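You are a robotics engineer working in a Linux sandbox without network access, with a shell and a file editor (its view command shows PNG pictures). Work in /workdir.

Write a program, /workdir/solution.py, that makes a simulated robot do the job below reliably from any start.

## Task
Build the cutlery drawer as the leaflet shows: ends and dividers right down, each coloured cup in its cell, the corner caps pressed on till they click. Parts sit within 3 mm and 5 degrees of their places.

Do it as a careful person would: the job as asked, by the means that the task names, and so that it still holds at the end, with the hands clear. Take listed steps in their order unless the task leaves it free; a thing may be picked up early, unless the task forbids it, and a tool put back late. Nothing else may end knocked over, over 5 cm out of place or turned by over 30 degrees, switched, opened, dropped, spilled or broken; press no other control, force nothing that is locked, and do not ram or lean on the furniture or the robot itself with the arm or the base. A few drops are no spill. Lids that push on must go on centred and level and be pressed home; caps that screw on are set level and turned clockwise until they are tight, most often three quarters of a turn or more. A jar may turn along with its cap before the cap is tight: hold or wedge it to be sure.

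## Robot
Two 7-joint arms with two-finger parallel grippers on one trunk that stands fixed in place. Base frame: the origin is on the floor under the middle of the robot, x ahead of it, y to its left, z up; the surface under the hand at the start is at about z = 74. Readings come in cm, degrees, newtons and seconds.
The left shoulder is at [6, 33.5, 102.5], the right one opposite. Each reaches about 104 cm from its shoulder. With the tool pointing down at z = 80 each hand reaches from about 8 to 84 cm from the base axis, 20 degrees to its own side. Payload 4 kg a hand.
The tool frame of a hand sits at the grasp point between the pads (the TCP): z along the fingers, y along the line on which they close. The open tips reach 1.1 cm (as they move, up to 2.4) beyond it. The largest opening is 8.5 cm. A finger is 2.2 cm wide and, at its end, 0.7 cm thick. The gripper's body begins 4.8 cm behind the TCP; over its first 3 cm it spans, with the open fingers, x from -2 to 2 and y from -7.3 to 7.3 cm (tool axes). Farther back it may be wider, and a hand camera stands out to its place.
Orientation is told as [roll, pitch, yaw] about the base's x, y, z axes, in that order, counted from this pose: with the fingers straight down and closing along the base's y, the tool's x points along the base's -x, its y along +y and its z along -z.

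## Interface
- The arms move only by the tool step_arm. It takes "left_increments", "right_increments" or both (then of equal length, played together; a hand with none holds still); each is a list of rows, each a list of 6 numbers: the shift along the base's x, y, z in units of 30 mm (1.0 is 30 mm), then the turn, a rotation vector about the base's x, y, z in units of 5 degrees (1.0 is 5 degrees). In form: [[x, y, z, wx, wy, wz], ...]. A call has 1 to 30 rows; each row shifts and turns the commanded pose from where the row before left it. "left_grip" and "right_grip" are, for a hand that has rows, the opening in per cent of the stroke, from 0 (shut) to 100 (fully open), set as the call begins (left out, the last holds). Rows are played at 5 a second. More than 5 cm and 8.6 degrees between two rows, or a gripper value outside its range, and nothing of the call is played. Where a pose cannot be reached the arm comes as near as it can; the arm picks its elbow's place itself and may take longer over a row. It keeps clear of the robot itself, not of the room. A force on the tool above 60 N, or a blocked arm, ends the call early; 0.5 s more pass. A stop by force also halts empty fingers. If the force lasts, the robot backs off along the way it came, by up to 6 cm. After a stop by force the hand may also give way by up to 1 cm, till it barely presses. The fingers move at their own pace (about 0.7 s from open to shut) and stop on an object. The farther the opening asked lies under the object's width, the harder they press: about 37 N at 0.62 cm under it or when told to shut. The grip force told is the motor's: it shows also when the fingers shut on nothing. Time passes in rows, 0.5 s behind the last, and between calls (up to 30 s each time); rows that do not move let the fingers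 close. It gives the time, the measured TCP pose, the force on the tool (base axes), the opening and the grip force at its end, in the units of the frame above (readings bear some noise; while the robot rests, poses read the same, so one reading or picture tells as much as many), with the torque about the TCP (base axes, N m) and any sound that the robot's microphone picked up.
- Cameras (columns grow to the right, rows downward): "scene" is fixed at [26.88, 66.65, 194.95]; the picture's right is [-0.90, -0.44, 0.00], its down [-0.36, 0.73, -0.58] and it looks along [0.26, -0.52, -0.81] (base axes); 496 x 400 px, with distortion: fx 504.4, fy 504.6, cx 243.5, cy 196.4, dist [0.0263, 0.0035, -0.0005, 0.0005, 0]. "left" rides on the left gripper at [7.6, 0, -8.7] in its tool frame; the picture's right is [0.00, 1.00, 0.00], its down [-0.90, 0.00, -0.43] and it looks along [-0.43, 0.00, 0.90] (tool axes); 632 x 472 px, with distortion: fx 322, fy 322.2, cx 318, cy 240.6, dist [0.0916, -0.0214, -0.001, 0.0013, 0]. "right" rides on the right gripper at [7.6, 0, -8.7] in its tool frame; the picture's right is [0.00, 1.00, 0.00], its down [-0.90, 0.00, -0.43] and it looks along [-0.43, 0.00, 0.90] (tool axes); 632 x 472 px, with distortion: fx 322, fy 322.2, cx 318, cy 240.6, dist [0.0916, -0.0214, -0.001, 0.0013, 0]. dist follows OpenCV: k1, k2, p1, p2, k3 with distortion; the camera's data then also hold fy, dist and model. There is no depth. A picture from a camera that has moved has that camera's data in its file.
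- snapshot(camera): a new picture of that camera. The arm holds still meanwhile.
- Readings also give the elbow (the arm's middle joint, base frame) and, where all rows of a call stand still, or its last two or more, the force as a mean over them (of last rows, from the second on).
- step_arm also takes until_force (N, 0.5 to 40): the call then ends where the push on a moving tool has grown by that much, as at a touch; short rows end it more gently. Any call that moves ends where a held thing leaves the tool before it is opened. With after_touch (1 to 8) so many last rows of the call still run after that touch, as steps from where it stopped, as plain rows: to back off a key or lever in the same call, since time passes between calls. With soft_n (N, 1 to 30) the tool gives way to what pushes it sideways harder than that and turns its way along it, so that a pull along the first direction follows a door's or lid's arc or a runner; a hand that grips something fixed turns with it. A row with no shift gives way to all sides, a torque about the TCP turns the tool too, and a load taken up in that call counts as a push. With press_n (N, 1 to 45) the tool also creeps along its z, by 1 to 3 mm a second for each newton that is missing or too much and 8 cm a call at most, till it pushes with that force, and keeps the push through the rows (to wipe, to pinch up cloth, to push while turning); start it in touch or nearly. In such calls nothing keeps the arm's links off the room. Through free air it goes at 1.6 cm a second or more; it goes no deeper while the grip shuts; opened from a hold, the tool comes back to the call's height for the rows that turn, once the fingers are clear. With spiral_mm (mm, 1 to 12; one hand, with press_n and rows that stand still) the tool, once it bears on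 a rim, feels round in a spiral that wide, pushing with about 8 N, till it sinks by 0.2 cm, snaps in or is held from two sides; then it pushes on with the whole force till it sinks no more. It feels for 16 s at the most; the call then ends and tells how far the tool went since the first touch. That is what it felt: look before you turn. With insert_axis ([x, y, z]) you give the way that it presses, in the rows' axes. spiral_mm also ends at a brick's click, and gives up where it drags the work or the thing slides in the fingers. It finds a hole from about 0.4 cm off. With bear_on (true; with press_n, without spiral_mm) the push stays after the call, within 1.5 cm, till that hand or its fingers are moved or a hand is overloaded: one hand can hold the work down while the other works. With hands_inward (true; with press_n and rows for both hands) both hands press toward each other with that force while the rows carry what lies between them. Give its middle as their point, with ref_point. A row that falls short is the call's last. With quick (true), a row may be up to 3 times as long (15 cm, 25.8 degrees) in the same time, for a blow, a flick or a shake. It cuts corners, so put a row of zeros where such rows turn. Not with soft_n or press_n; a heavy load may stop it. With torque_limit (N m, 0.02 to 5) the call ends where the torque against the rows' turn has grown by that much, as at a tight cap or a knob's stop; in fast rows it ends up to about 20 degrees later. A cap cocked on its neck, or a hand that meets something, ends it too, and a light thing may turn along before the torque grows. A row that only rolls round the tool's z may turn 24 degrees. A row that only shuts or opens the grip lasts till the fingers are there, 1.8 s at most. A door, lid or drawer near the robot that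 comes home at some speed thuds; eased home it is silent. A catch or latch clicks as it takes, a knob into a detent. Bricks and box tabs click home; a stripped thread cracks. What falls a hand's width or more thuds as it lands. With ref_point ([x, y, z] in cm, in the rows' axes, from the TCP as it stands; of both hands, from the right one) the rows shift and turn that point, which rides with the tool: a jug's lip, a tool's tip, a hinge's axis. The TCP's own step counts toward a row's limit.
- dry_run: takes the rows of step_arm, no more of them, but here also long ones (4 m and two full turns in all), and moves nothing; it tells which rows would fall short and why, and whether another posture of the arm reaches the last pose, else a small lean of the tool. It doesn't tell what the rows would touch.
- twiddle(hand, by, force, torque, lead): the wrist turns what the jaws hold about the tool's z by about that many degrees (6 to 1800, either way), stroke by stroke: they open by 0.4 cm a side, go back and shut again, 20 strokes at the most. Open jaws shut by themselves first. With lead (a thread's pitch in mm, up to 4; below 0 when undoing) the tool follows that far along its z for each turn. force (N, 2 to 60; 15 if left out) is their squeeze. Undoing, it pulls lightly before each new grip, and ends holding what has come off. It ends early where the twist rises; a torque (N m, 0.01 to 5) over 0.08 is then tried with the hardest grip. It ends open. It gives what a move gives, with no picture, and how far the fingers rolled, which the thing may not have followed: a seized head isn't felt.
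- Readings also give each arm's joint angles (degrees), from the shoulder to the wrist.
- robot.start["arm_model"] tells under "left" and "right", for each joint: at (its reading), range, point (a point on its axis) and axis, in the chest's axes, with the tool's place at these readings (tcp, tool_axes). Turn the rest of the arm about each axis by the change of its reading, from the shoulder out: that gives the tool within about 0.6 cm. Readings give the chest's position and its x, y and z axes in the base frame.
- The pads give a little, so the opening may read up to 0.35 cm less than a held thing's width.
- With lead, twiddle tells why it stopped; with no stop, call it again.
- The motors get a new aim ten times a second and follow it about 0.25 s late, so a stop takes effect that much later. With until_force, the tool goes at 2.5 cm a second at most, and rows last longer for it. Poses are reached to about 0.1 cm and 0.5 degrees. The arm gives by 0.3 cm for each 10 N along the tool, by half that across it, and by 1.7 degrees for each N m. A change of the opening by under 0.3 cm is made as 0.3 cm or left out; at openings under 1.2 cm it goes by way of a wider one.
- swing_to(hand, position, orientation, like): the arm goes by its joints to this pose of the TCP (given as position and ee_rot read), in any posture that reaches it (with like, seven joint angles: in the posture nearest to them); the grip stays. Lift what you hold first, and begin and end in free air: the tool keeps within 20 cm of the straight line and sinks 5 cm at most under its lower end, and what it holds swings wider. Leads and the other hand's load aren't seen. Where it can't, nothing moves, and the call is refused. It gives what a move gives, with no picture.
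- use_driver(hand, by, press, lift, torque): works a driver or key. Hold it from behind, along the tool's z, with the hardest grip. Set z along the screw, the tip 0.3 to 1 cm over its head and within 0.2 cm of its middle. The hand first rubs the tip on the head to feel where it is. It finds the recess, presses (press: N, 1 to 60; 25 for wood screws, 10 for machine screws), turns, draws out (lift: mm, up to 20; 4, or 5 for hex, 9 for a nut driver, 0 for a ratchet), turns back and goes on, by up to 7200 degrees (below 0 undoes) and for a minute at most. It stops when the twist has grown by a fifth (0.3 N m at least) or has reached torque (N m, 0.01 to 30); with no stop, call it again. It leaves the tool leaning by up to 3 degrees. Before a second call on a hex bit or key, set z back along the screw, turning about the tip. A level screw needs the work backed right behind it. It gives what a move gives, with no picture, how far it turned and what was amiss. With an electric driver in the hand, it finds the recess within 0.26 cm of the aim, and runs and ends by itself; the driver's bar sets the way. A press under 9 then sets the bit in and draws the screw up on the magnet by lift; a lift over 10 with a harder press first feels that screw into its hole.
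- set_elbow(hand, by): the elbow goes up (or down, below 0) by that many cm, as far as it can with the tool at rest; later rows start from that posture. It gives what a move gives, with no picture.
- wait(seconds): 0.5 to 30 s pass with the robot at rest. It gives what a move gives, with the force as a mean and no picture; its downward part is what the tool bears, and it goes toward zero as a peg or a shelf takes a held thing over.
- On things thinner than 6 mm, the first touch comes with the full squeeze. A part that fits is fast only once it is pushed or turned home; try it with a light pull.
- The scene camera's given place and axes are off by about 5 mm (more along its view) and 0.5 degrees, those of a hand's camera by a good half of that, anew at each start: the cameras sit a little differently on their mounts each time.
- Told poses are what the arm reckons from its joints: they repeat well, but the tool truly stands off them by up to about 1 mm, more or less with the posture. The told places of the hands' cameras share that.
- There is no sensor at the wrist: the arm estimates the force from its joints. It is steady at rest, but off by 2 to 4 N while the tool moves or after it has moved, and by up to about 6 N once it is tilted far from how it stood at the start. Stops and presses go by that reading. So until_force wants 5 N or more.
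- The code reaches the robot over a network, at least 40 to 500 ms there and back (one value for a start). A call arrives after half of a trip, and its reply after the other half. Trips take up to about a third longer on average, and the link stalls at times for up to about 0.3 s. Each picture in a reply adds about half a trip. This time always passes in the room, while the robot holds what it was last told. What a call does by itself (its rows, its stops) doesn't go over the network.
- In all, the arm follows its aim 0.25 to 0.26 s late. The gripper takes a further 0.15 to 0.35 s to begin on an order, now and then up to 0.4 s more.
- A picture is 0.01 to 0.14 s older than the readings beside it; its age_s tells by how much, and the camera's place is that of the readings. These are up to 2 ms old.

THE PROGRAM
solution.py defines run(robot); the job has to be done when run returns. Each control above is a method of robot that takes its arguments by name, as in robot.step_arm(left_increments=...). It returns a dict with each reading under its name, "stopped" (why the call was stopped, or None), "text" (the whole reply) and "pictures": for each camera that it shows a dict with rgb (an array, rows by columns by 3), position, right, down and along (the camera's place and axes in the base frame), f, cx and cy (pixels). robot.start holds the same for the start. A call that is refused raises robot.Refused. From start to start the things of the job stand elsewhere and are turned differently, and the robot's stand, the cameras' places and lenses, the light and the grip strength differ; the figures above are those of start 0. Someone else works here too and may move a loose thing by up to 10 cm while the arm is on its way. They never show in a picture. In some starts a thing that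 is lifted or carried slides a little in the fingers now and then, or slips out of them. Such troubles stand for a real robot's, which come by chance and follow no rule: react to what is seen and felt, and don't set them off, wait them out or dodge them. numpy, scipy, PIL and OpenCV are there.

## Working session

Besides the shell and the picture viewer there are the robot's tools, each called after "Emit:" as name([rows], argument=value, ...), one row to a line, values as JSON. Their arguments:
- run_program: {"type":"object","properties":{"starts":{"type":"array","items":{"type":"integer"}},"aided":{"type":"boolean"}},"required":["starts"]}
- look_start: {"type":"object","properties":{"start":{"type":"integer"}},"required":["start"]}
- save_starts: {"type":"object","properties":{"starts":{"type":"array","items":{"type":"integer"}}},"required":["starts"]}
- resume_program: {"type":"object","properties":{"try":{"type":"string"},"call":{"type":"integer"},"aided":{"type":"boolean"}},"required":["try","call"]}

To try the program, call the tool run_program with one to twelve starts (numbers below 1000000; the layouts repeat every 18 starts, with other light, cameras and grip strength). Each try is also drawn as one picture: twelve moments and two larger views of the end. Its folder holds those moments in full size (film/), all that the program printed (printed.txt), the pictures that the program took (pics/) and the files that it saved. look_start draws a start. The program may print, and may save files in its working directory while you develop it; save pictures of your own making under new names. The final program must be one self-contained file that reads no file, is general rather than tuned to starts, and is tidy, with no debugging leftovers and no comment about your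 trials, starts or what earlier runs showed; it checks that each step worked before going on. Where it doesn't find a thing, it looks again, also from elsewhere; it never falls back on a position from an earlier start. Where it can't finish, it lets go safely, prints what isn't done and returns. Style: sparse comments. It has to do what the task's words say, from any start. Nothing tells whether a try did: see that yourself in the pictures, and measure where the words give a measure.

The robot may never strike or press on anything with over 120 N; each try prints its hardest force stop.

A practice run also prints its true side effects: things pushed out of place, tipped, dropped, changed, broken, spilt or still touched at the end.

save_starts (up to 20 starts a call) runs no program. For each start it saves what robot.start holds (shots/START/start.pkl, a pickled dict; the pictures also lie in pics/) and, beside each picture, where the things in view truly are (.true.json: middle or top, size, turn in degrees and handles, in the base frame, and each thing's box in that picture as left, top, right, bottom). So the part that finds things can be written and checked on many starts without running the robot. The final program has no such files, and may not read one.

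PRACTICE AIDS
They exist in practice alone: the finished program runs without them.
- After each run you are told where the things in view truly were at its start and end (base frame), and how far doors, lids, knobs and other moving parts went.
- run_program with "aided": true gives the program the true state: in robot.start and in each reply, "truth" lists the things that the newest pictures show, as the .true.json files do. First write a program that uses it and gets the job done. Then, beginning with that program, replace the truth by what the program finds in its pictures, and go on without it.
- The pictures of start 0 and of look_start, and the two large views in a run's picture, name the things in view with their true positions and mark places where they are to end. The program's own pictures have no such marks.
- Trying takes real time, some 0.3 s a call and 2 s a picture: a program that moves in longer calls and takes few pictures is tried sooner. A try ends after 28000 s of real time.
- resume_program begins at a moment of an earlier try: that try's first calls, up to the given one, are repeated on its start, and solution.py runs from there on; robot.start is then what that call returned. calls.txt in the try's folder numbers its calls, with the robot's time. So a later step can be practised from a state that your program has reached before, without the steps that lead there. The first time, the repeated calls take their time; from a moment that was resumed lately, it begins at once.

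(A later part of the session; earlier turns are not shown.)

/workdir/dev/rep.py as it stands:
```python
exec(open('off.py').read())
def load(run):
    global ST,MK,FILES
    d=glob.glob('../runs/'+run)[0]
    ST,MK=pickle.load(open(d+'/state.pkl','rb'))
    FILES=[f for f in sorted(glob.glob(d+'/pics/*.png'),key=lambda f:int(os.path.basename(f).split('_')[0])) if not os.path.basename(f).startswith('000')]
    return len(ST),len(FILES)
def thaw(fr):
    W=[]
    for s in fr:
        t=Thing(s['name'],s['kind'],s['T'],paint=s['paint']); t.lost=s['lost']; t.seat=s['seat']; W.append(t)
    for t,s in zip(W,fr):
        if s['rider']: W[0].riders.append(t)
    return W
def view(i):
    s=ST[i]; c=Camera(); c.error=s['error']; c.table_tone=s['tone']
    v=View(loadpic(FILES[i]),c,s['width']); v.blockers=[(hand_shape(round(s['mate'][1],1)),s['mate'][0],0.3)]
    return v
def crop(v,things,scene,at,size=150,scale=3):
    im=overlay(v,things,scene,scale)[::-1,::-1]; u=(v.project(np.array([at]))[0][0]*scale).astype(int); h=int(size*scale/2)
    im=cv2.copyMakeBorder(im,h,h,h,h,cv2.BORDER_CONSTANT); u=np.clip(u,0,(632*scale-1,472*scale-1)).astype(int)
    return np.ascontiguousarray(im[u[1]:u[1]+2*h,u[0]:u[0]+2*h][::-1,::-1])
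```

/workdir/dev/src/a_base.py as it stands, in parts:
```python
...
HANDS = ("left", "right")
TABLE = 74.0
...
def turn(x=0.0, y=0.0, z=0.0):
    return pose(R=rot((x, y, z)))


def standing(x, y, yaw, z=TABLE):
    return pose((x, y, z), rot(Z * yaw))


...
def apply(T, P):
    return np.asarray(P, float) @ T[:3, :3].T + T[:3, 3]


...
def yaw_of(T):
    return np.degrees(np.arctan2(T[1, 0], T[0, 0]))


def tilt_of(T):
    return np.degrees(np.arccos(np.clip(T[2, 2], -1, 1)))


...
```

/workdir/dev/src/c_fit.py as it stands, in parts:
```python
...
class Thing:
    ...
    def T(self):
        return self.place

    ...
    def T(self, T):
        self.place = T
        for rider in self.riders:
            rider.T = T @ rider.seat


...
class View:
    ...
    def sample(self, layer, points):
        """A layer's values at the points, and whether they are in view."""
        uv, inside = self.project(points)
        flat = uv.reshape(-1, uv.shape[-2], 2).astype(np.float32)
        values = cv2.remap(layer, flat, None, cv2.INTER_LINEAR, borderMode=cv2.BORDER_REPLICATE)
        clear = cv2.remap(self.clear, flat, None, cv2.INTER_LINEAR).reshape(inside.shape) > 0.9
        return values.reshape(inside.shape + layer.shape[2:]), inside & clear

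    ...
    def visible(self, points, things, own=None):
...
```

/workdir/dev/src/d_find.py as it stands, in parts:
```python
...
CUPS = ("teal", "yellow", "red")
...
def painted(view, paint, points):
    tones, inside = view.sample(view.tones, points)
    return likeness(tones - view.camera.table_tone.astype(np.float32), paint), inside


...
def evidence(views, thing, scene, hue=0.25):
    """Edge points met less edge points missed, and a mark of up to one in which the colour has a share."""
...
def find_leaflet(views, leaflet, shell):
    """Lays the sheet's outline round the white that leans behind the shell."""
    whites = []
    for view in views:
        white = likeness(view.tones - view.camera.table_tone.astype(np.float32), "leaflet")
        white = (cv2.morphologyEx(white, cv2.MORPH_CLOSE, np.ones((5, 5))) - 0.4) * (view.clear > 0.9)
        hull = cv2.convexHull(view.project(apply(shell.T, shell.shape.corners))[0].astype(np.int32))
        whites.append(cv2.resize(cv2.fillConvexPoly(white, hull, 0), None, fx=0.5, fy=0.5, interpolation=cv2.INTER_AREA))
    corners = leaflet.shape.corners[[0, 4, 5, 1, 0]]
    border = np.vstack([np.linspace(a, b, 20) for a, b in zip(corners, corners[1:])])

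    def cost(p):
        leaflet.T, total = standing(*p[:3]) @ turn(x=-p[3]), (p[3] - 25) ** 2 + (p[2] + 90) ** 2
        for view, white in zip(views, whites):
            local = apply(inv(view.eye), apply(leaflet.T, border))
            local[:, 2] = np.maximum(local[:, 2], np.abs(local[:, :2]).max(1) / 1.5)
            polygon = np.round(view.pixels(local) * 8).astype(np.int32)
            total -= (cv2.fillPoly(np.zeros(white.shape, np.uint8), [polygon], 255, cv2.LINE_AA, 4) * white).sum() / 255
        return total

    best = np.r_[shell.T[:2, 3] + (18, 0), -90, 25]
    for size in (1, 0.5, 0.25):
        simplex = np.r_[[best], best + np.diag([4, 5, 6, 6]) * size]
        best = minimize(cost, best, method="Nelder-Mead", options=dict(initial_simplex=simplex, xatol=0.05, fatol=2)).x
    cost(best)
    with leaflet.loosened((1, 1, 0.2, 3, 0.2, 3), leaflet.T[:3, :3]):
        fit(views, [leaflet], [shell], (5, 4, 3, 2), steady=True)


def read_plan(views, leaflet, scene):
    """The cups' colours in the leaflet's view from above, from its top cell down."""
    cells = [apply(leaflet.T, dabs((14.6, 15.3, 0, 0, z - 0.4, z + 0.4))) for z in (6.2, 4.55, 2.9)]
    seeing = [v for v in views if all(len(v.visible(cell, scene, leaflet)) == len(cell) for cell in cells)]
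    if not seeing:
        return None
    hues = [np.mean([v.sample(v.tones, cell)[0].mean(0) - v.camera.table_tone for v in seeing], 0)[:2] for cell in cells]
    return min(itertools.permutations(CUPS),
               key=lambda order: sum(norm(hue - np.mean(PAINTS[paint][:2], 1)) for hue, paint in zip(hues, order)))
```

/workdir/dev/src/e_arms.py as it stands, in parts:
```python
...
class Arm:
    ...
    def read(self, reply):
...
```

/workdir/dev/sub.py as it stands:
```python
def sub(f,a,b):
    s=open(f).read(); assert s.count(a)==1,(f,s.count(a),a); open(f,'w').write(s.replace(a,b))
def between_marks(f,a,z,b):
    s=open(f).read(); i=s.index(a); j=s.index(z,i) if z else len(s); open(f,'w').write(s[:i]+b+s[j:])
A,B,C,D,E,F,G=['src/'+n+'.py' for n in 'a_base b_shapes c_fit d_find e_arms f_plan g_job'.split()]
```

```bash
cd /workdir/dev; sed -n 300,600p src/g_job.py
```

```text
                               until_force=12 if guided else 8)
            if thing.kind == "cap" and not on_pin():
                dbg("   spiral from", offset_from(thing, self.shell.T @ goal)[0])  # dbg
                arm.play([arm.T] * 4, press_n=10, spiral_mm=3, insert_axis=[0, 0, -1])
            if thing.kind == "cap": dbg("   cap at", *offset_from(thing, self.shell.T @ goal))  # dbg
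            if thing.kind == "cap" and on_pin():
                return
        raise Trouble(f"the {thing.name} does not go in")

    def let_go(self, arm):
        arm.load = None
        arm.grip(arm.grasp.width + LET_GO)
        clear = raised(arm.T, arm.grasp.depth + 1)
        arm.play(between(arm.T, clear, 0.8) + between(clear, within_reach(arm.hand, raised(arm.T, 9)), 2))

    def put_down(self, arm, T):
        thing = arm.load
        arm.travel(raised(T, arm.headroom() + 0.7 + arm.fumbles) @ arm.hold)
        if thing.kind not in ROUND:
            with contextlib.suppress(Trouble):
                self.measure(arm, self.watch(arm.mate, thing))
        if thing.lost:
            raise Trouble(f"the {thing.name} slipped out")
        if not arm.line(raised(T, 1.0) @ arm.hold, 0.45, until_force=8):
            arm.line(raised(T, -0.3) @ arm.hold, 0.15, until_force=6)
        dbg("   down", gap(T, thing.T))  # dbg
        if not arm.grasp.seats:
            arm.line(raised(arm.T, 0.25), 0.15)
        self.let_go(arm)
        thing.T, thing.lost = T, bool(not arm.grasp.seats or tilt_of(T) > 1)

    def set_aside(self, arm):
        """Frees a hand of its load: at a clear place, or else right where it is."""
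        thing = arm.load
        move = Planner(self.arms, thing).put_away(self.table)
        if move.cost < np.inf and arm.fumbles < 5:
            self.put_down(arm, move.goal)
        else:
            arm.line(within_reach(arm.hand, raised(arm.T, TABLE - arm.T[2, 3])), 0.3, until_force=7)
            self.let_go(arm)
        thing.lost = True

    def hand_over(self, giver, T, grasp):
        """Passes the load to the other hand."""
        thing, taker = giver.load, giver.mate
        taker.park()
        giver.travel(T @ giver.hold)
        taker.travel(thing.T @ grasp.T @ shift(z=-10), OPEN)
        width = grasp.width + SLACKS[0]
        try:
            self.measure(giver, True)
            tool = thing.T @ grasp.T
            if norm(gap(T, thing.T)[3:]) > 20:
                raise Trouble(f"the {thing.name} has turned in the fingers")
            taker.play([taker.T] * 3 + between(taker.T, tool @ shift(z=-grasp.depth - 2), 1.2), width, until_force=8)
            taker.line(tool, 0.5, until_force=7)
            dbg("   round", gap(taker.T, tool))  # dbg
            if norm(gap(taker.T, tool)[:3]) > 0.5:
                raise Trouble(f"the fingers do not get round the {thing.name}")
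            self.close_on(taker, thing, grasp)
        except Trouble:
            taker.grip(width)
            taker.line(T @ grasp.T @ shift(z=-10), 1.2)
            raise
        giver.load = None
        taker.take(thing, grasp)
        giver.grip(giver.grasp.width + 1.5)
        giver.line(giver.T @ shift(z=-10), 1.2)
        giver.park()

    def inspect(self, views, thing, seat):
        """Finds a part at its seat; tells how far above and beside it it is."""
        shell, scene = self.shell, self.scene()
        for view in views:
            view.sway = (0.07, 0.07)
        with shell.loosened((1, 1, 0.1, 0.12, 0.12, 4)), thing.loosened(AT_SEAT[thing.kind == "cap"]):
            self.confirm(views, shell, False)
            thing.T = shell.T @ seat
            mark = track(views, thing, scene, thing.T, (0.4, 0.4, 2.2 if thing.kind == "cup" else 1.2, 0, 0, 0))
            best_fit(views, [shell, thing], scene)
        high, _, aside = offset_from(thing, shell.T @ seat)
        dbg("   inspect", thing.name, mark, high, aside, gap(shell.T @ seat, thing.T))  # dbg
        return (high, aside) if mark > 0.35 else (np.inf, np.inf)

    def bear_on(self, arm, touch, forces):
        """Pushes down at a pose, harder each time, till there is a click or the tips slide; gives the push."""
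        arm.play([arm.T] * 3 + between(arm.T, raised(touch, 0.9), 1.0) + [raised(touch, 0.9)], 0)
        idle = arm.force
        arm.line(raised(touch, -0.8), 0.15, until_force=8)
        dbg("   touched", gap(touch, arm.T)[:3], arm.force)  # dbg
        for force in forces:
            slid = gap(touch, arm.T)
            if "snap" in arm.heard or norm(slid[:2]) > 0.4 or slid[2] < -2.5 or arm.play([arm.T] * 8, press_n=force, insert_axis=[0, 0, -1]):
                break
            dbg("   pressed", force, gap(touch, arm.T)[:3], arm.force)  # dbg
        push = idle - arm.force
        arm.line(raised(arm.T, 1.8), 0.6)
        return push

    def fingertips(self, thing, points):
        """The arm, and its pose about a point, with which the shut fingertips best reach these points of a thing."""
        options = []
        for arm, twist, lean, heading in itertools.product(self.arms, range(0, 360, 90), (0, 12, 18, 24, 32), range(-45, 46, 15)):
            R = rot(Z * heading) @ rot(Y * -lean) @ rot(Z * twist) @ DOWN
            hold = pose(R=R) @ shift(*-np.r_[np.clip(-R[2, :2] / 0.15, -1, 1) * (0.95, 0.6), tip_reach(0)])
            cost = max(effort(arm, pose(point) @ hold, thing.mishaps) for point in points)
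            options.append((cost - 4 * R[2, 1] ** 2 + lean / 10 + 0.3 * arm.parked(), arm, hold))
        for cost, arm, hold in sorted(options, key=lambda o: o[0]):
            if cost < np.inf and all(fits_in(pose(point) @ hold, ((0, 0), (0, 3)), self.known(thing), 0.2) for point in points):
                return arm, hold
        raise Trouble(f"the fingertips cannot get at the {thing.name}")

    def rake(self, thing):
        """Draws a part that the fingers cannot get round away from what it lies against."""
        points = apply(thing.T, thing.shape.skin)
        crowd = cv2.GaussianBlur(terrain(self.known(thing)) - TABLE, (0, 0), 2) - cv2.GaussianBlur(0.3 * self.table, (0, 0), 6)
        ways = sorted((rot(Z * heading) @ X * 3.5 for heading in range(0, 360, 15)),
                      key=lambda way: crowd[cells(points + way / 2)].sum() + crowd[cells(points + way)].sum())
        way = ways[2 * (len(thing.mishaps) // 3 % 4)]
        plumb = apply(thing.T, thing.shape.middle) + np.arange(0, 10, 0.1)[:, None] * Z
        inside = apply(inv(thing.T), plumb)
        spot = plumb[((inside > thing.shape.lo) & (inside < thing.shape.hi)).all(1)][-1]
        thing.mishaps.append(pose(spot))
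        arm, hold = self.fingertips(thing, [spot, spot + way])
        arm.travel(pose(spot + Z * 5) @ hold, 0)
        arm.line(pose(spot - Z * 2) @ hold, 0.2, until_force=6)
        dbg("   rake", spot, way, gap(pose(spot) @ hold, arm.T), arm.force)  # dbg
        arm.line(pose(way) @ arm.T, 0.25, press_n=7, insert_axis=[0, 0, -1])
        dbg("   raked", gap(pose(spot) @ hold, arm.T), arm.force)  # dbg
        arm.line(raised(arm.T, 7), 0.8)

    def press(self, thing, spot, forces):
        """Pushes down on a spot of a part with the shut fingertips; tells whether it clicked."""
        arm, hold = self.fingertips(thing, [apply(thing.T, spot)])
        thing.mishaps.append(pose(apply(thing.T, spot)) @ hold)
        arm.travel(pose(apply(thing.T, spot) + Z * 7) @ hold, 4.5)
        self.confirm([arm.look()], self.shell)
        touch, arm.heard = pose(apply(thing.T, spot)) @ hold, ""
        if thing.kind == "cap" and hold[2, 2] > -0.99:
            # a tip's edge tilts the cap unless the arm's slanting push is aimed through the pin
            push = self.bear_on(arm, shift(*-0.4 * unit(hold[:2, 2])) @ touch, (15,))
            slant = push[:2] / max(-push[2], 10)
            touch = shift(*-unit(slant) * min(norm(slant), 0.55)) @ touch
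            dbg("   slant", slant)  # dbg
        if "snap" not in arm.heard:
            self.bear_on(arm, touch, forces)
        arm.line(within_reach(arm.hand, raised(touch, 8)))
        arm.grip(OPEN)
        return "snap" in arm.heard

    def next_move(self, step):
        """The part to use for a step, and what to do with it first."""
        for thing in self.things:
            if thing.lost and len(thing.mishaps) < 12 and (thing.T is not None and thing not in self.missing or thing is self.shell):
                self.search(thing)
                self.missing += [thing] * thing.lost
        if self.shell.lost:
            raise Trouble("the shell is not to be found")
        loose = [t for t in self.things if t.paint == step.paint and t.seat is None]
        strays = [t for t in loose if t.strayed and not t.lost and len(t.mishaps) < 5]
        loose, seat = [arm.load for arm in self.arms if arm.load] or strays or loose, self.shell.T @ step.seat
        if all(t.lost for t in loose):
            self.search(loose[0])
        planners, goals = [Planner(self.arms, t) for t in loose if not t.lost], release_poses(loose[0], seat)
        if not planners:
            raise Trouble(f"the {loose[0].name} is not to be found")
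        move, planner = min(((p.plan(goals, self.table), p) for p in planners),
                            key=lambda m: m[0].cost + norm(gap(m[1].thing.T, seat)[:2]) / 15 * (step.paint == "cap"))
        if move.cost == np.inf and planner.holder:
            move = planner.put_away(self.table)
        dbg(" plan", step.name, move.cost, move.arm.hand, move.end, move.grasp.width, move.goal is not None and move.goal[:3, 3])  # dbg
        if move.cost == np.inf:
            if planner.thing.strayed and not planner.holder:
                with contextlib.suppress(Trouble):
                    self.rake(planner.thing)
            planner.thing.lost = not planner.holder
            raise Trouble(f"there is no way to bring the {planner.thing.name} to its place")
        return planner.thing, move

    def bring(self, step):
        """Gets a part to the step's seat, with fresh grips on the way if one grip cannot do."""
        for _ in range(7):
            thing, move = self.next_move(step)
            arm, place = move.arm, inv(self.shell.T) @ move.goal
            if not arm.load:
                self.pick(move, thing)
            thing.mishaps.append(move.goal @ arm.hold)
            arm.heard = ""
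            if move.end == "seat":
                self.set_in(arm, place)
                self.let_go(arm)
            elif move.end == "table":
                self.put_down(arm, move.goal)
            else:
                self.hand_over(arm, move.goal, move.onward)
            thing.mishaps.pop()
            if move.end == "seat":
                step.part, step.clicked = thing, "snap" in arm.heard
                step.seat = thing.seat = min(alike(thing, step.seat), key=lambda T: norm(gap(T, place)[3:]))
                self.shell.riders.append(thing)
                return
        raise Trouble(f"the {thing.name} does not get to its place")

    def settle(self, step):
        """Makes sure that the step's part is right down, and a cap clicked on."""
        thing = step.part
        for attempt in range(4):
            near = [arm for arm in self.arms if not arm.parked()]
            if attempt or not near:
                near = [arm for arm in self.arms if self.watch(arm, thing, skip=2 * attempt)]
            high, aside = self.inspect([arm.look() for arm in near], thing, step.seat)
            if high < np.inf:
                thing.seat = inv(self.shell.T) @ thing.T
            if high < (0.45 if thing.kind == "cap" else SEATED) and aside < 0.3 and (thing.kind != "cap" or step.clicked):
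                thing.seat = thing.seat if thing.kind == "cup" else step.seat
                thing.T, step.done = self.shell.T @ thing.seat, True
                return
            if thing.kind == "cap" and high < 0.45 and aside < 0.4:
                thing.seat = raised(step.seat, 0.1)
                step.clicked = self.press(thing, Z * 1.3, (24, 31, 38, 45))
            elif attempt and thing.kind != "cap" and high < 2.5 and aside < 0.5:
                self.press(thing, max(press_spots(thing), key=lambda spot: apply(thing.T, spot)[2]), (8 + 6 * attempt,))
            elif attempt:
                break
        if thing.kind == "cap" and high < 0.45 and aside < 0.3:
            raise Trouble(f"the {thing.name} has not clicked")
        self.shell.riders.remove(thing)
        step.part, thing.seat, thing.lost = None, None, True
        raise Trouble(f"the {thing.name} is not in its place")

    def carry_out(self, step):
        for _ in range(TRIES):
            checkpoint(self, step)  # dbg
            try:
                if self.shell.lost:
                    self.search(self.shell)
                for arm in self.arms:
                    if arm.load and (arm.fumbles > 2 or arm.load.paint != step.paint):
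                        self.set_aside(arm)
                if not step.part:
                    self.bring(step)
                self.settle(step)
                return True
            except FAULTS as trouble:
                print(f"Trying again with {step.name}: {trouble}.")
                dbg("!!", trouble if isinstance(trouble, Trouble) else __import__("traceback").format_exc())  # dbg
                for arm in self.arms:
                    arm.fumbles += 1
        return False

    def build(self):
        for step in self.steps:
            if not step.done and not self.carry_out(step) and step.paint in ("back", "front", "cross", "long"):
                break

    def withdraw(self):
        """Puts down what is still held and takes both hands away."""
        for arm in self.arms * 6:
            with contextlib.suppress(*FAULTS):
                if arm.load:
                    arm.fumbles += 1
                    self.set_aside(arm)
        for arm in self.arms:
            with contextlib.suppress(Trouble):
                arm.park()

    def review(self):
        """A last look at the whole drawer; tells whether a part has to be seen to again."""
        views = []
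        for arm in self.arms:
            side = SIDE[arm.hand]
            poses = [viewing(self.shell.T[:3, 3] + (0, aside * side, 6), heading * side, elevation, 46)
                     for aside, heading, elevation in itertools.product((15, 20), (-10, 15, 35), (45, 55))]
            if any(map(arm.visit, sorted(poses, key=lambda T: strain(arm.hand, T)))):
                views.append(arm.look())
        self.confirm(views, self.shell, False)
        for step in self.steps: dbg("   review", step.name, step.done and np.round(evidence(views, step.part, self.scene()), 2))  # dbg
        amiss = [step for step in self.steps if step.done and evidence(views, step.part, self.scene())[0] < -12]
        for step in amiss:
            step.done = False
        return bool(amiss)


def run(robot):
    builder = Builder(robot)
    try:
        builder.survey()
        builder.build()
        builder.withdraw()
        if builder.review():
            builder.build()
            builder.withdraw()
    except FAULTS as trouble:
        print(f"Not done: {trouble}.")
        dbg("!!", __import__("traceback").format_exc())  # dbg
        builder.withdraw()
    for step in builder.steps:
        if not step.done:
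            print(f"Not done: {step.name} is not in its place.")
```

```bash
cd /workdir/dev; cat off.py; ls ../runs | tail -15; ls ../shots | head -30; ls ../shots/* | head; cat > z4.py <<'EOF'
exec(open('rep.py').read())
rows=[]
for run in sorted(glob.glob('../runs/058*')):
    load(os.path.basename(run))
    W=thaw(MK[0]['things']); leaf=W[1]
    cams={a:c for a,c in zip(HANDS,MK[0]['cams'])}
    print(run, leaf.T[:3,3], yaw_of(leaf.T), tilt_of(leaf.T), W[0].T[:3,3], yaw_of(W[0].T))
    ims=[]
    for i in (0,4,6,10):
        v=view(i); v.camera.error,v.camera.table_tone=cams[ST[i]['hand']]
        g=np.stack(np.meshgrid(np.arange(-24,24,0.125),0,np.arange(33,-3,-0.125),indexing='ij'),-1)[:,0].transpose(1,0,2)
        im,ins=v.sample(v.image,apply(leaf.T,g))
        ims.append((im*ins[...,None]).astype(np.uint8))
    rows.append(np.hstack(ims))
cv2.imwrite('../pics/z.png',np.vstack(rows[:5])[...,::-1])
EOF
python3 z4.py
```

```text
# offline helpers: exec the sources, load survey data with truth
import os
os.environ['OMP_NUM_THREADS']='1'; os.environ['OPENBLAS_NUM_THREADS']='1'
import glob
exec(''.join(open(f).read() for f in ['src/a_base.py','dbghead.py']+sorted(glob.glob('src/[b-z]_*.py'))))
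exec(open('dbg.py').read())
cv2.setNumThreads(1)
KIND={'drawer shell':'shell','drawer back':'back','cutlery drawer front':'front','cross divider':'cross','long divider':'long','drawer cup':'cup','corner cap':'cap','long stand':'long stand','short stand':'short stand'}
SURVEYS=sorted(glob.glob('../runs/01[89]_*')+glob.glob('../runs/020_*'),key=lambda d:int(d.split('start')[1])%18)
def truth(layout):
    th={}
    for f in sorted(glob.glob(f'../shots/{layout}/pics/*.true.json')):
        for t in json.load(open(f))['things']: th[(t['name'],tuple(t['centre']))]=t
    out=[]
    for a in th.values():
        k=KIND[a['name']]; T=standing(a['centre'][0],a['centre'][1],a['yaw'],a['foot_top_z'][0])
        if k=='front': T=T@shift(2.9)
        out.append(Thing(k,k,T))
    return out
def survey_views(d,first=1):
    cams={h:Camera() for h in HANDS}; vs=[]
    for f in sorted(glob.glob(d+'/pics/*.png')):
        h=f.split('_')[-1][:-4]
        if h=='scene' or int(os.path.basename(f)[:3])<first: continue
        vs.append(View(loadpic(f),cams[h],8.5)); vs[-1].file=f
        if not cams[h].error.any(): find_pads(vs[-1]); fit(vs[-1:],[],reaches=(3,2),calibrate=True)
    return vs[:8] if first else vs[:10]
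055_start100
056_start100
057_start100
058_start101
058_start102
058_start103
058_start104
058_start105
058_start106
058_start107
058_start108
058_start109
058_start110
058_start111
058_start112
0
1
10
1011
11
12
13
14
15
16
17
18
2
29
3
36
4
5
6
7
73
74
8
9
../shots/0:
pics
start.pkl

../shots/1:
pics
start.pkl

../shots/10:
pics
../runs/058_start101 [94.663  7.475 74.571] -94.18290966066557 29.28706272708117 [76.807 -1.511 73.972] -99.67029998203792
../runs/058_start102 [84.222 -3.466 74.651] -91.61921844207836 29.450858217213177 [67.813 -5.536 74.002] -79.0685138664176
../runs/058_start103 [85.006  3.268 74.671] -87.40891716967602 29.268240115859268 [65.657 -7.579 74.015] -93.01923056909118
../runs/058_start104 [87.475  0.831 73.775] -85.76079793440249 21.623749016655722 [68.152  0.091 74.032] 96.75210693586752
../runs/058_start105 [94.73  -7.805 74.725] -87.4511990551835 28.747806579787493 [73.341 -4.707 74.083] -94.03859960549856
../runs/058_start106 [81.448  1.447 74.703] -91.47100329583665 29.643073076516252 [67.17  -7.344 74.005] -86.3822700022356
../runs/058_start107 [ 83.121 -23.228  74.679] -89.26694165697221 30.138428901794942 [ 67.755 -16.25   74.017] -89.30805075796135
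../runs/058_start108 [86.879 -5.741 74.745] -88.9227650485742 29.45242998802924 [ 71.004 -10.862  74.016] -90.37947345057664
../runs/058_start109 [84.663  8.429 74.525] -95.31365959006013 29.279460053909556 [65.487 -2.115 74.005] -84.68505385512483
../runs/058_start110 [ 80.144 -11.502  74.609] -88.09682825599604 29.69198396376576 [60.102 -8.135 73.976] -105.54778090477667
../runs/058_start111 [81.14  -4.107 74.712] -89.62863177356398 29.49442659994593 [ 62.329 -11.897  74.037] 78.25876379737407
../runs/058_start112 [80.274 -9.943 74.609] -86.45000226196034 29.553092634107855 [ 61.226 -15.027  73.987] 78.74428821121745
```

View /workdir/pics/z.png

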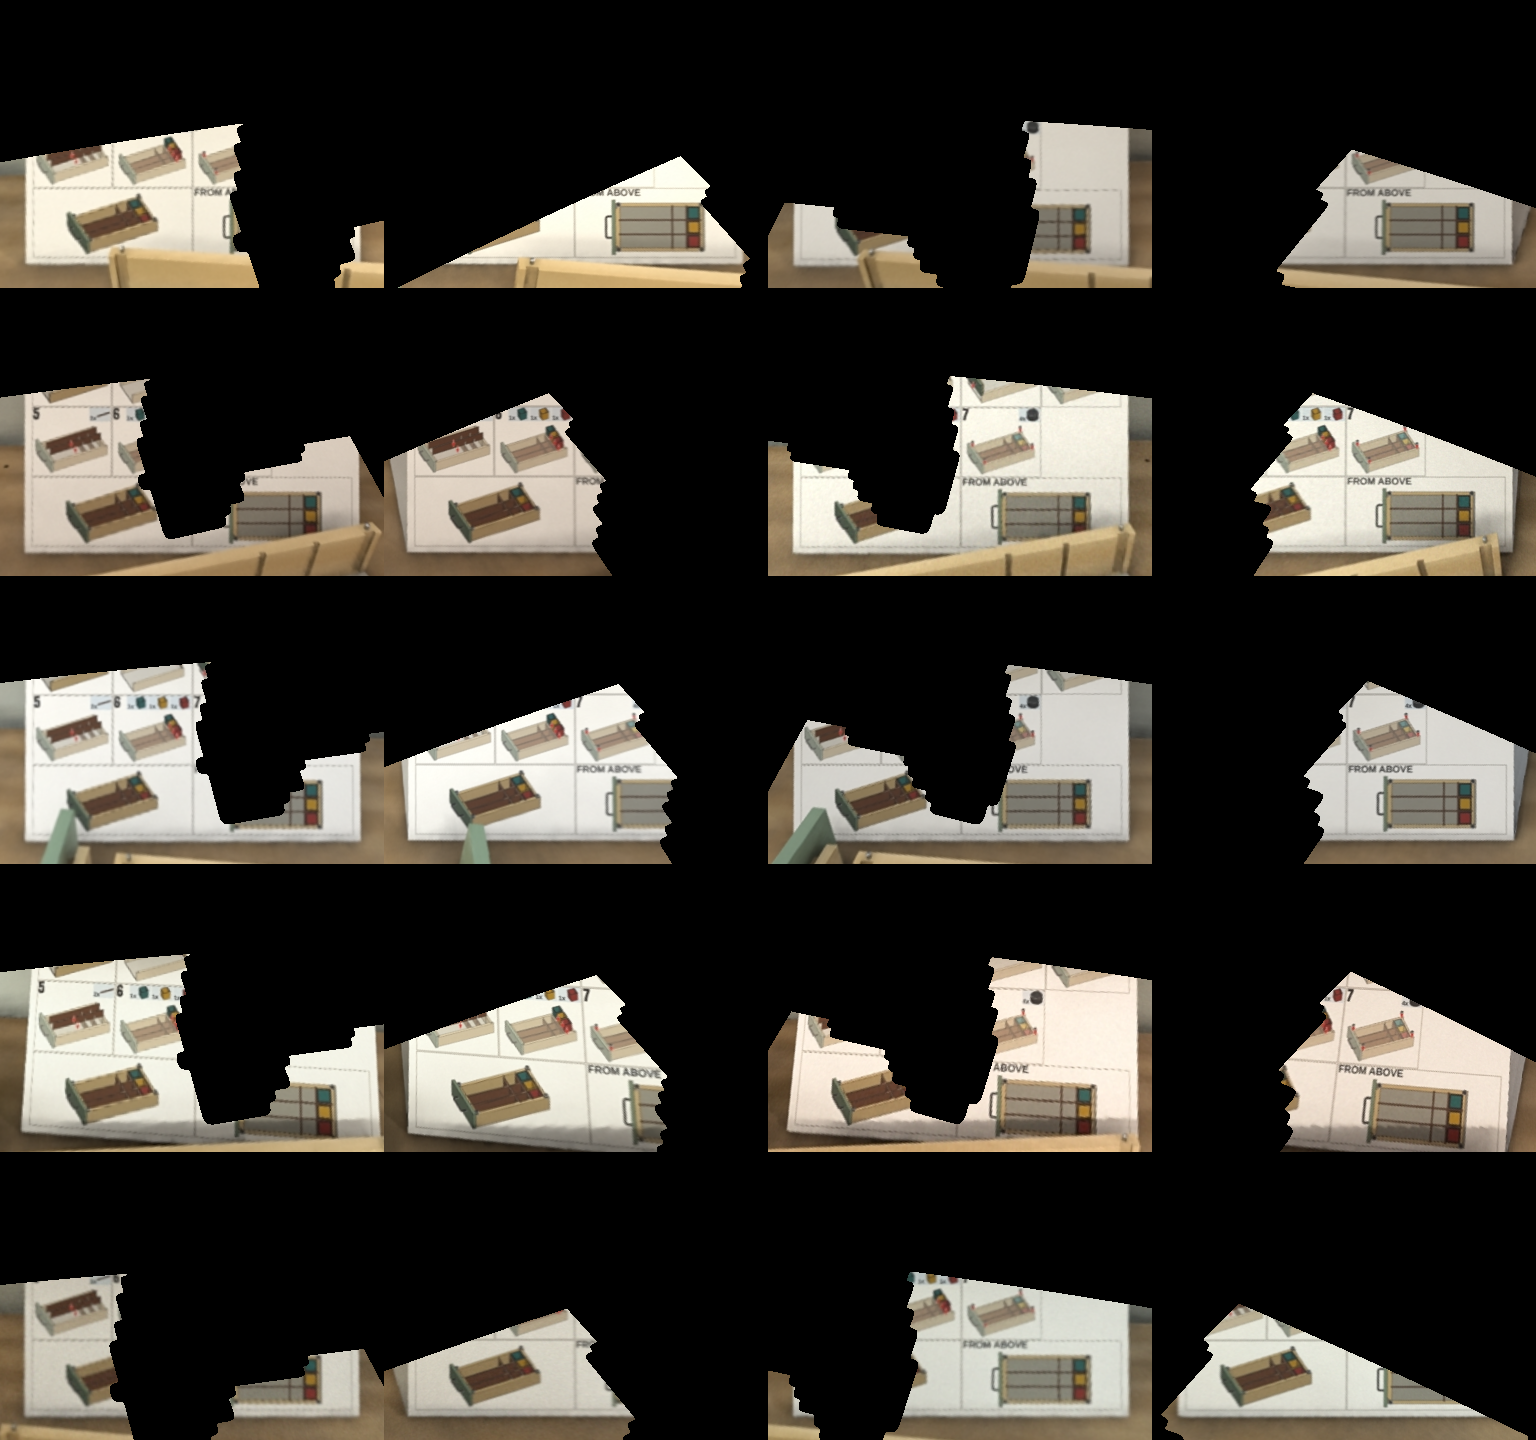

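```bash
cd /workdir/dev; cat > ed6.py <<'EOF'
exec(open('sub.py').read())
between_marks(D,'def read_plan(',None,'''def read_plan(views, leaflet, scene):
    """The cups' colours in the leaflet's view from above, from its top cell down; none unless they show clearly."""
    middles = np.array([(15 + x, 0, 4.55 + z) for x, z in itertools.product(np.arange(-3, 3.1, 0.2), repeat=2)])
    votes = dict.fromkeys(itertools.permutations(CUPS), 0.0)
    for view in views:
        cells = [apply(leaflet.T, middles + Z * up) for up in (1.65, 0, -1.65)]
        clear = functools.reduce(np.intersect1d, [view.visible(cell, scene, leaflet) for cell in cells])
        for order in votes if len(clear) else ():
            votes[order] += np.min([painted(view, paint, cell[clear])[0] for paint, cell in zip(order, cells)], 0).sum()
    second, best = sorted(votes, key=votes.get)[-2:]
    dbg("plan", best, votes[best], votes[second])  # dbg
    return best if votes[best] > 3 * votes[second] + 3 else None
''')
sub(D,"standing(*p[:3]) @ turn(x=-p[3]), (p[3] - 25) ** 2 + (p[2] + 90) ** 2","standing(*p[:3], TABLE + 0.6) @ turn(x=-p[3]), 9 * (p[3] - 30) ** 2 + (p[2] + 90) ** 2")
sub(D,"(18, 0), -90, 25]","(18, 0), -90, 30]")
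EOF
python3 ed6.py; cat > z5.py <<'EOF'
exec(open('rep.py').read())
dbg=print
for run in sorted(glob.glob('../runs/058*')):
    load(os.path.basename(run))
    W=thaw(MK[0]['things']); leaf=W[1]
    cams={a:c for a,c in zip(HANDS,MK[0]['cams'])}
    vs=[]
    for i in range(12):
        v=view(i); v.camera.error,v.camera.table_tone=cams[ST[i]['hand']]; vs.append(v)
    print(run[-3:], leaf.T[:3,3], round(yaw_of(leaf.T),1), round(tilt_of(leaf.T),1), round(evidence(vs,leaf,W)[1],2))
    read_plan(vs,leaf,W)
    find_leaflet(vs,leaf,W[0])
    print('   ', leaf.T[:3,3], round(yaw_of(leaf.T),1), round(tilt_of(leaf.T),1), round(evidence(vs,leaf,W)[1],2))
    read_plan(vs,leaf,W)
EOF
python3 z5.py
```

```text
101 [94.663  7.475 74.571] -94.2 29.3 0.99
plan ('teal', 'yellow', 'red') 76.145935 1.2946763e-15
    [94.647  7.454 74.645] -94.3 29.6 0.96
plan ('teal', 'yellow', 'red') 78.93481 1.2540813e-15
102 [84.222 -3.466 74.651] -91.6 29.5 0.86
plan ('teal', 'yellow', 'red') 49.94159 2.4116511e-21
    [84.228 -3.458 74.645] -91.6 29.4 0.86
plan ('teal', 'yellow', 'red') 49.944813 4.4412228e-21
103 [85.006  3.268 74.671] -87.4 29.3 0.87
plan ('teal', 'yellow', 'red') 81.35187 2.9312348e-16
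    [84.976  3.243 74.721] -87.4 29.5 0.85
plan ('teal', 'yellow', 'red') 80.68008 2.9305307e-16
104 [87.475  0.831 73.775] -85.8 21.6 0.5
plan ('teal', 'yellow', 'red') 39.902992 2.2585904e-21
    [86.907  0.892 74.792] -85.4 32.9 0.52
plan ('teal', 'yellow', 'red') 41.459274 2.7812532e-22
105 [94.73  -7.805 74.725] -87.5 28.7 0.98
plan ('teal', 'yellow', 'red') 46.690155 1.3460958e-15
    [94.728 -7.791 74.755] -87.5 28.5 0.97
plan ('teal', 'yellow', 'red') 46.56334 1.283722e-15
106 [81.448  1.447 74.703] -91.5 29.6 0.86
plan ('teal', 'yellow', 'red') 86.846436 7.173332e-17
    [81.457  1.44  74.741] -91.5 29.7 0.85
plan ('teal', 'yellow', 'red') 85.73428 7.00457e-17
107 [ 83.121 -23.228  74.679] -89.3 30.1 0.88
plan ('teal', 'yellow', 'red') 86.42451 2.1743153e-16
    [ 83.138 -23.237  74.691] -89.3 30.1 0.87
plan ('teal', 'yellow', 'red') 87.80405 2.15234e-16
108 [86.879 -5.741 74.745] -88.9 29.5 0.93
plan ('teal', 'yellow', 'red') 83.33024 3.0584338e-17
    [86.865 -5.75  74.785] -88.9 29.6 0.92
plan ('teal', 'yellow', 'red') 83.78662 3.022436e-17
109 [84.663  8.429 74.525] -95.3 29.3 0.91
plan ('teal', 'yellow', 'red') 81.67 5.340851e-15
    [84.611  8.403 74.621] -95.4 29.6 0.91
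plan ('teal', 'yellow', 'red') 81.69388 5.1241944e-15
110 [ 80.144 -11.502  74.609] -88.1 29.7 0.9
plan ('teal', 'yellow', 'red') 184.64293 4.5184734e-17
    [ 80.13  -11.499  74.625] -88.1 29.9 0.87
plan ('teal', 'yellow', 'red') 186.09631 4.5194475e-17
111 [81.14  -4.107 74.712] -89.6 29.5 0.85
plan ('teal', 'yellow', 'red') 109.35381 2.325281e-15
    [81.137 -4.077 74.718] -89.6 29.6 0.87
plan ('teal', 'yellow', 'red') 108.88371 2.3180535e-15
112 [80.274 -9.943 74.609] -86.5 29.6 0.88
plan ('teal', 'yellow', 'red') 172.50893 5.816242e-12
    [80.279 -9.924 74.598] -86.5 29.6 0.87
plan ('teal', 'yellow', 'red') 172.27734 5.7503277e-12
```

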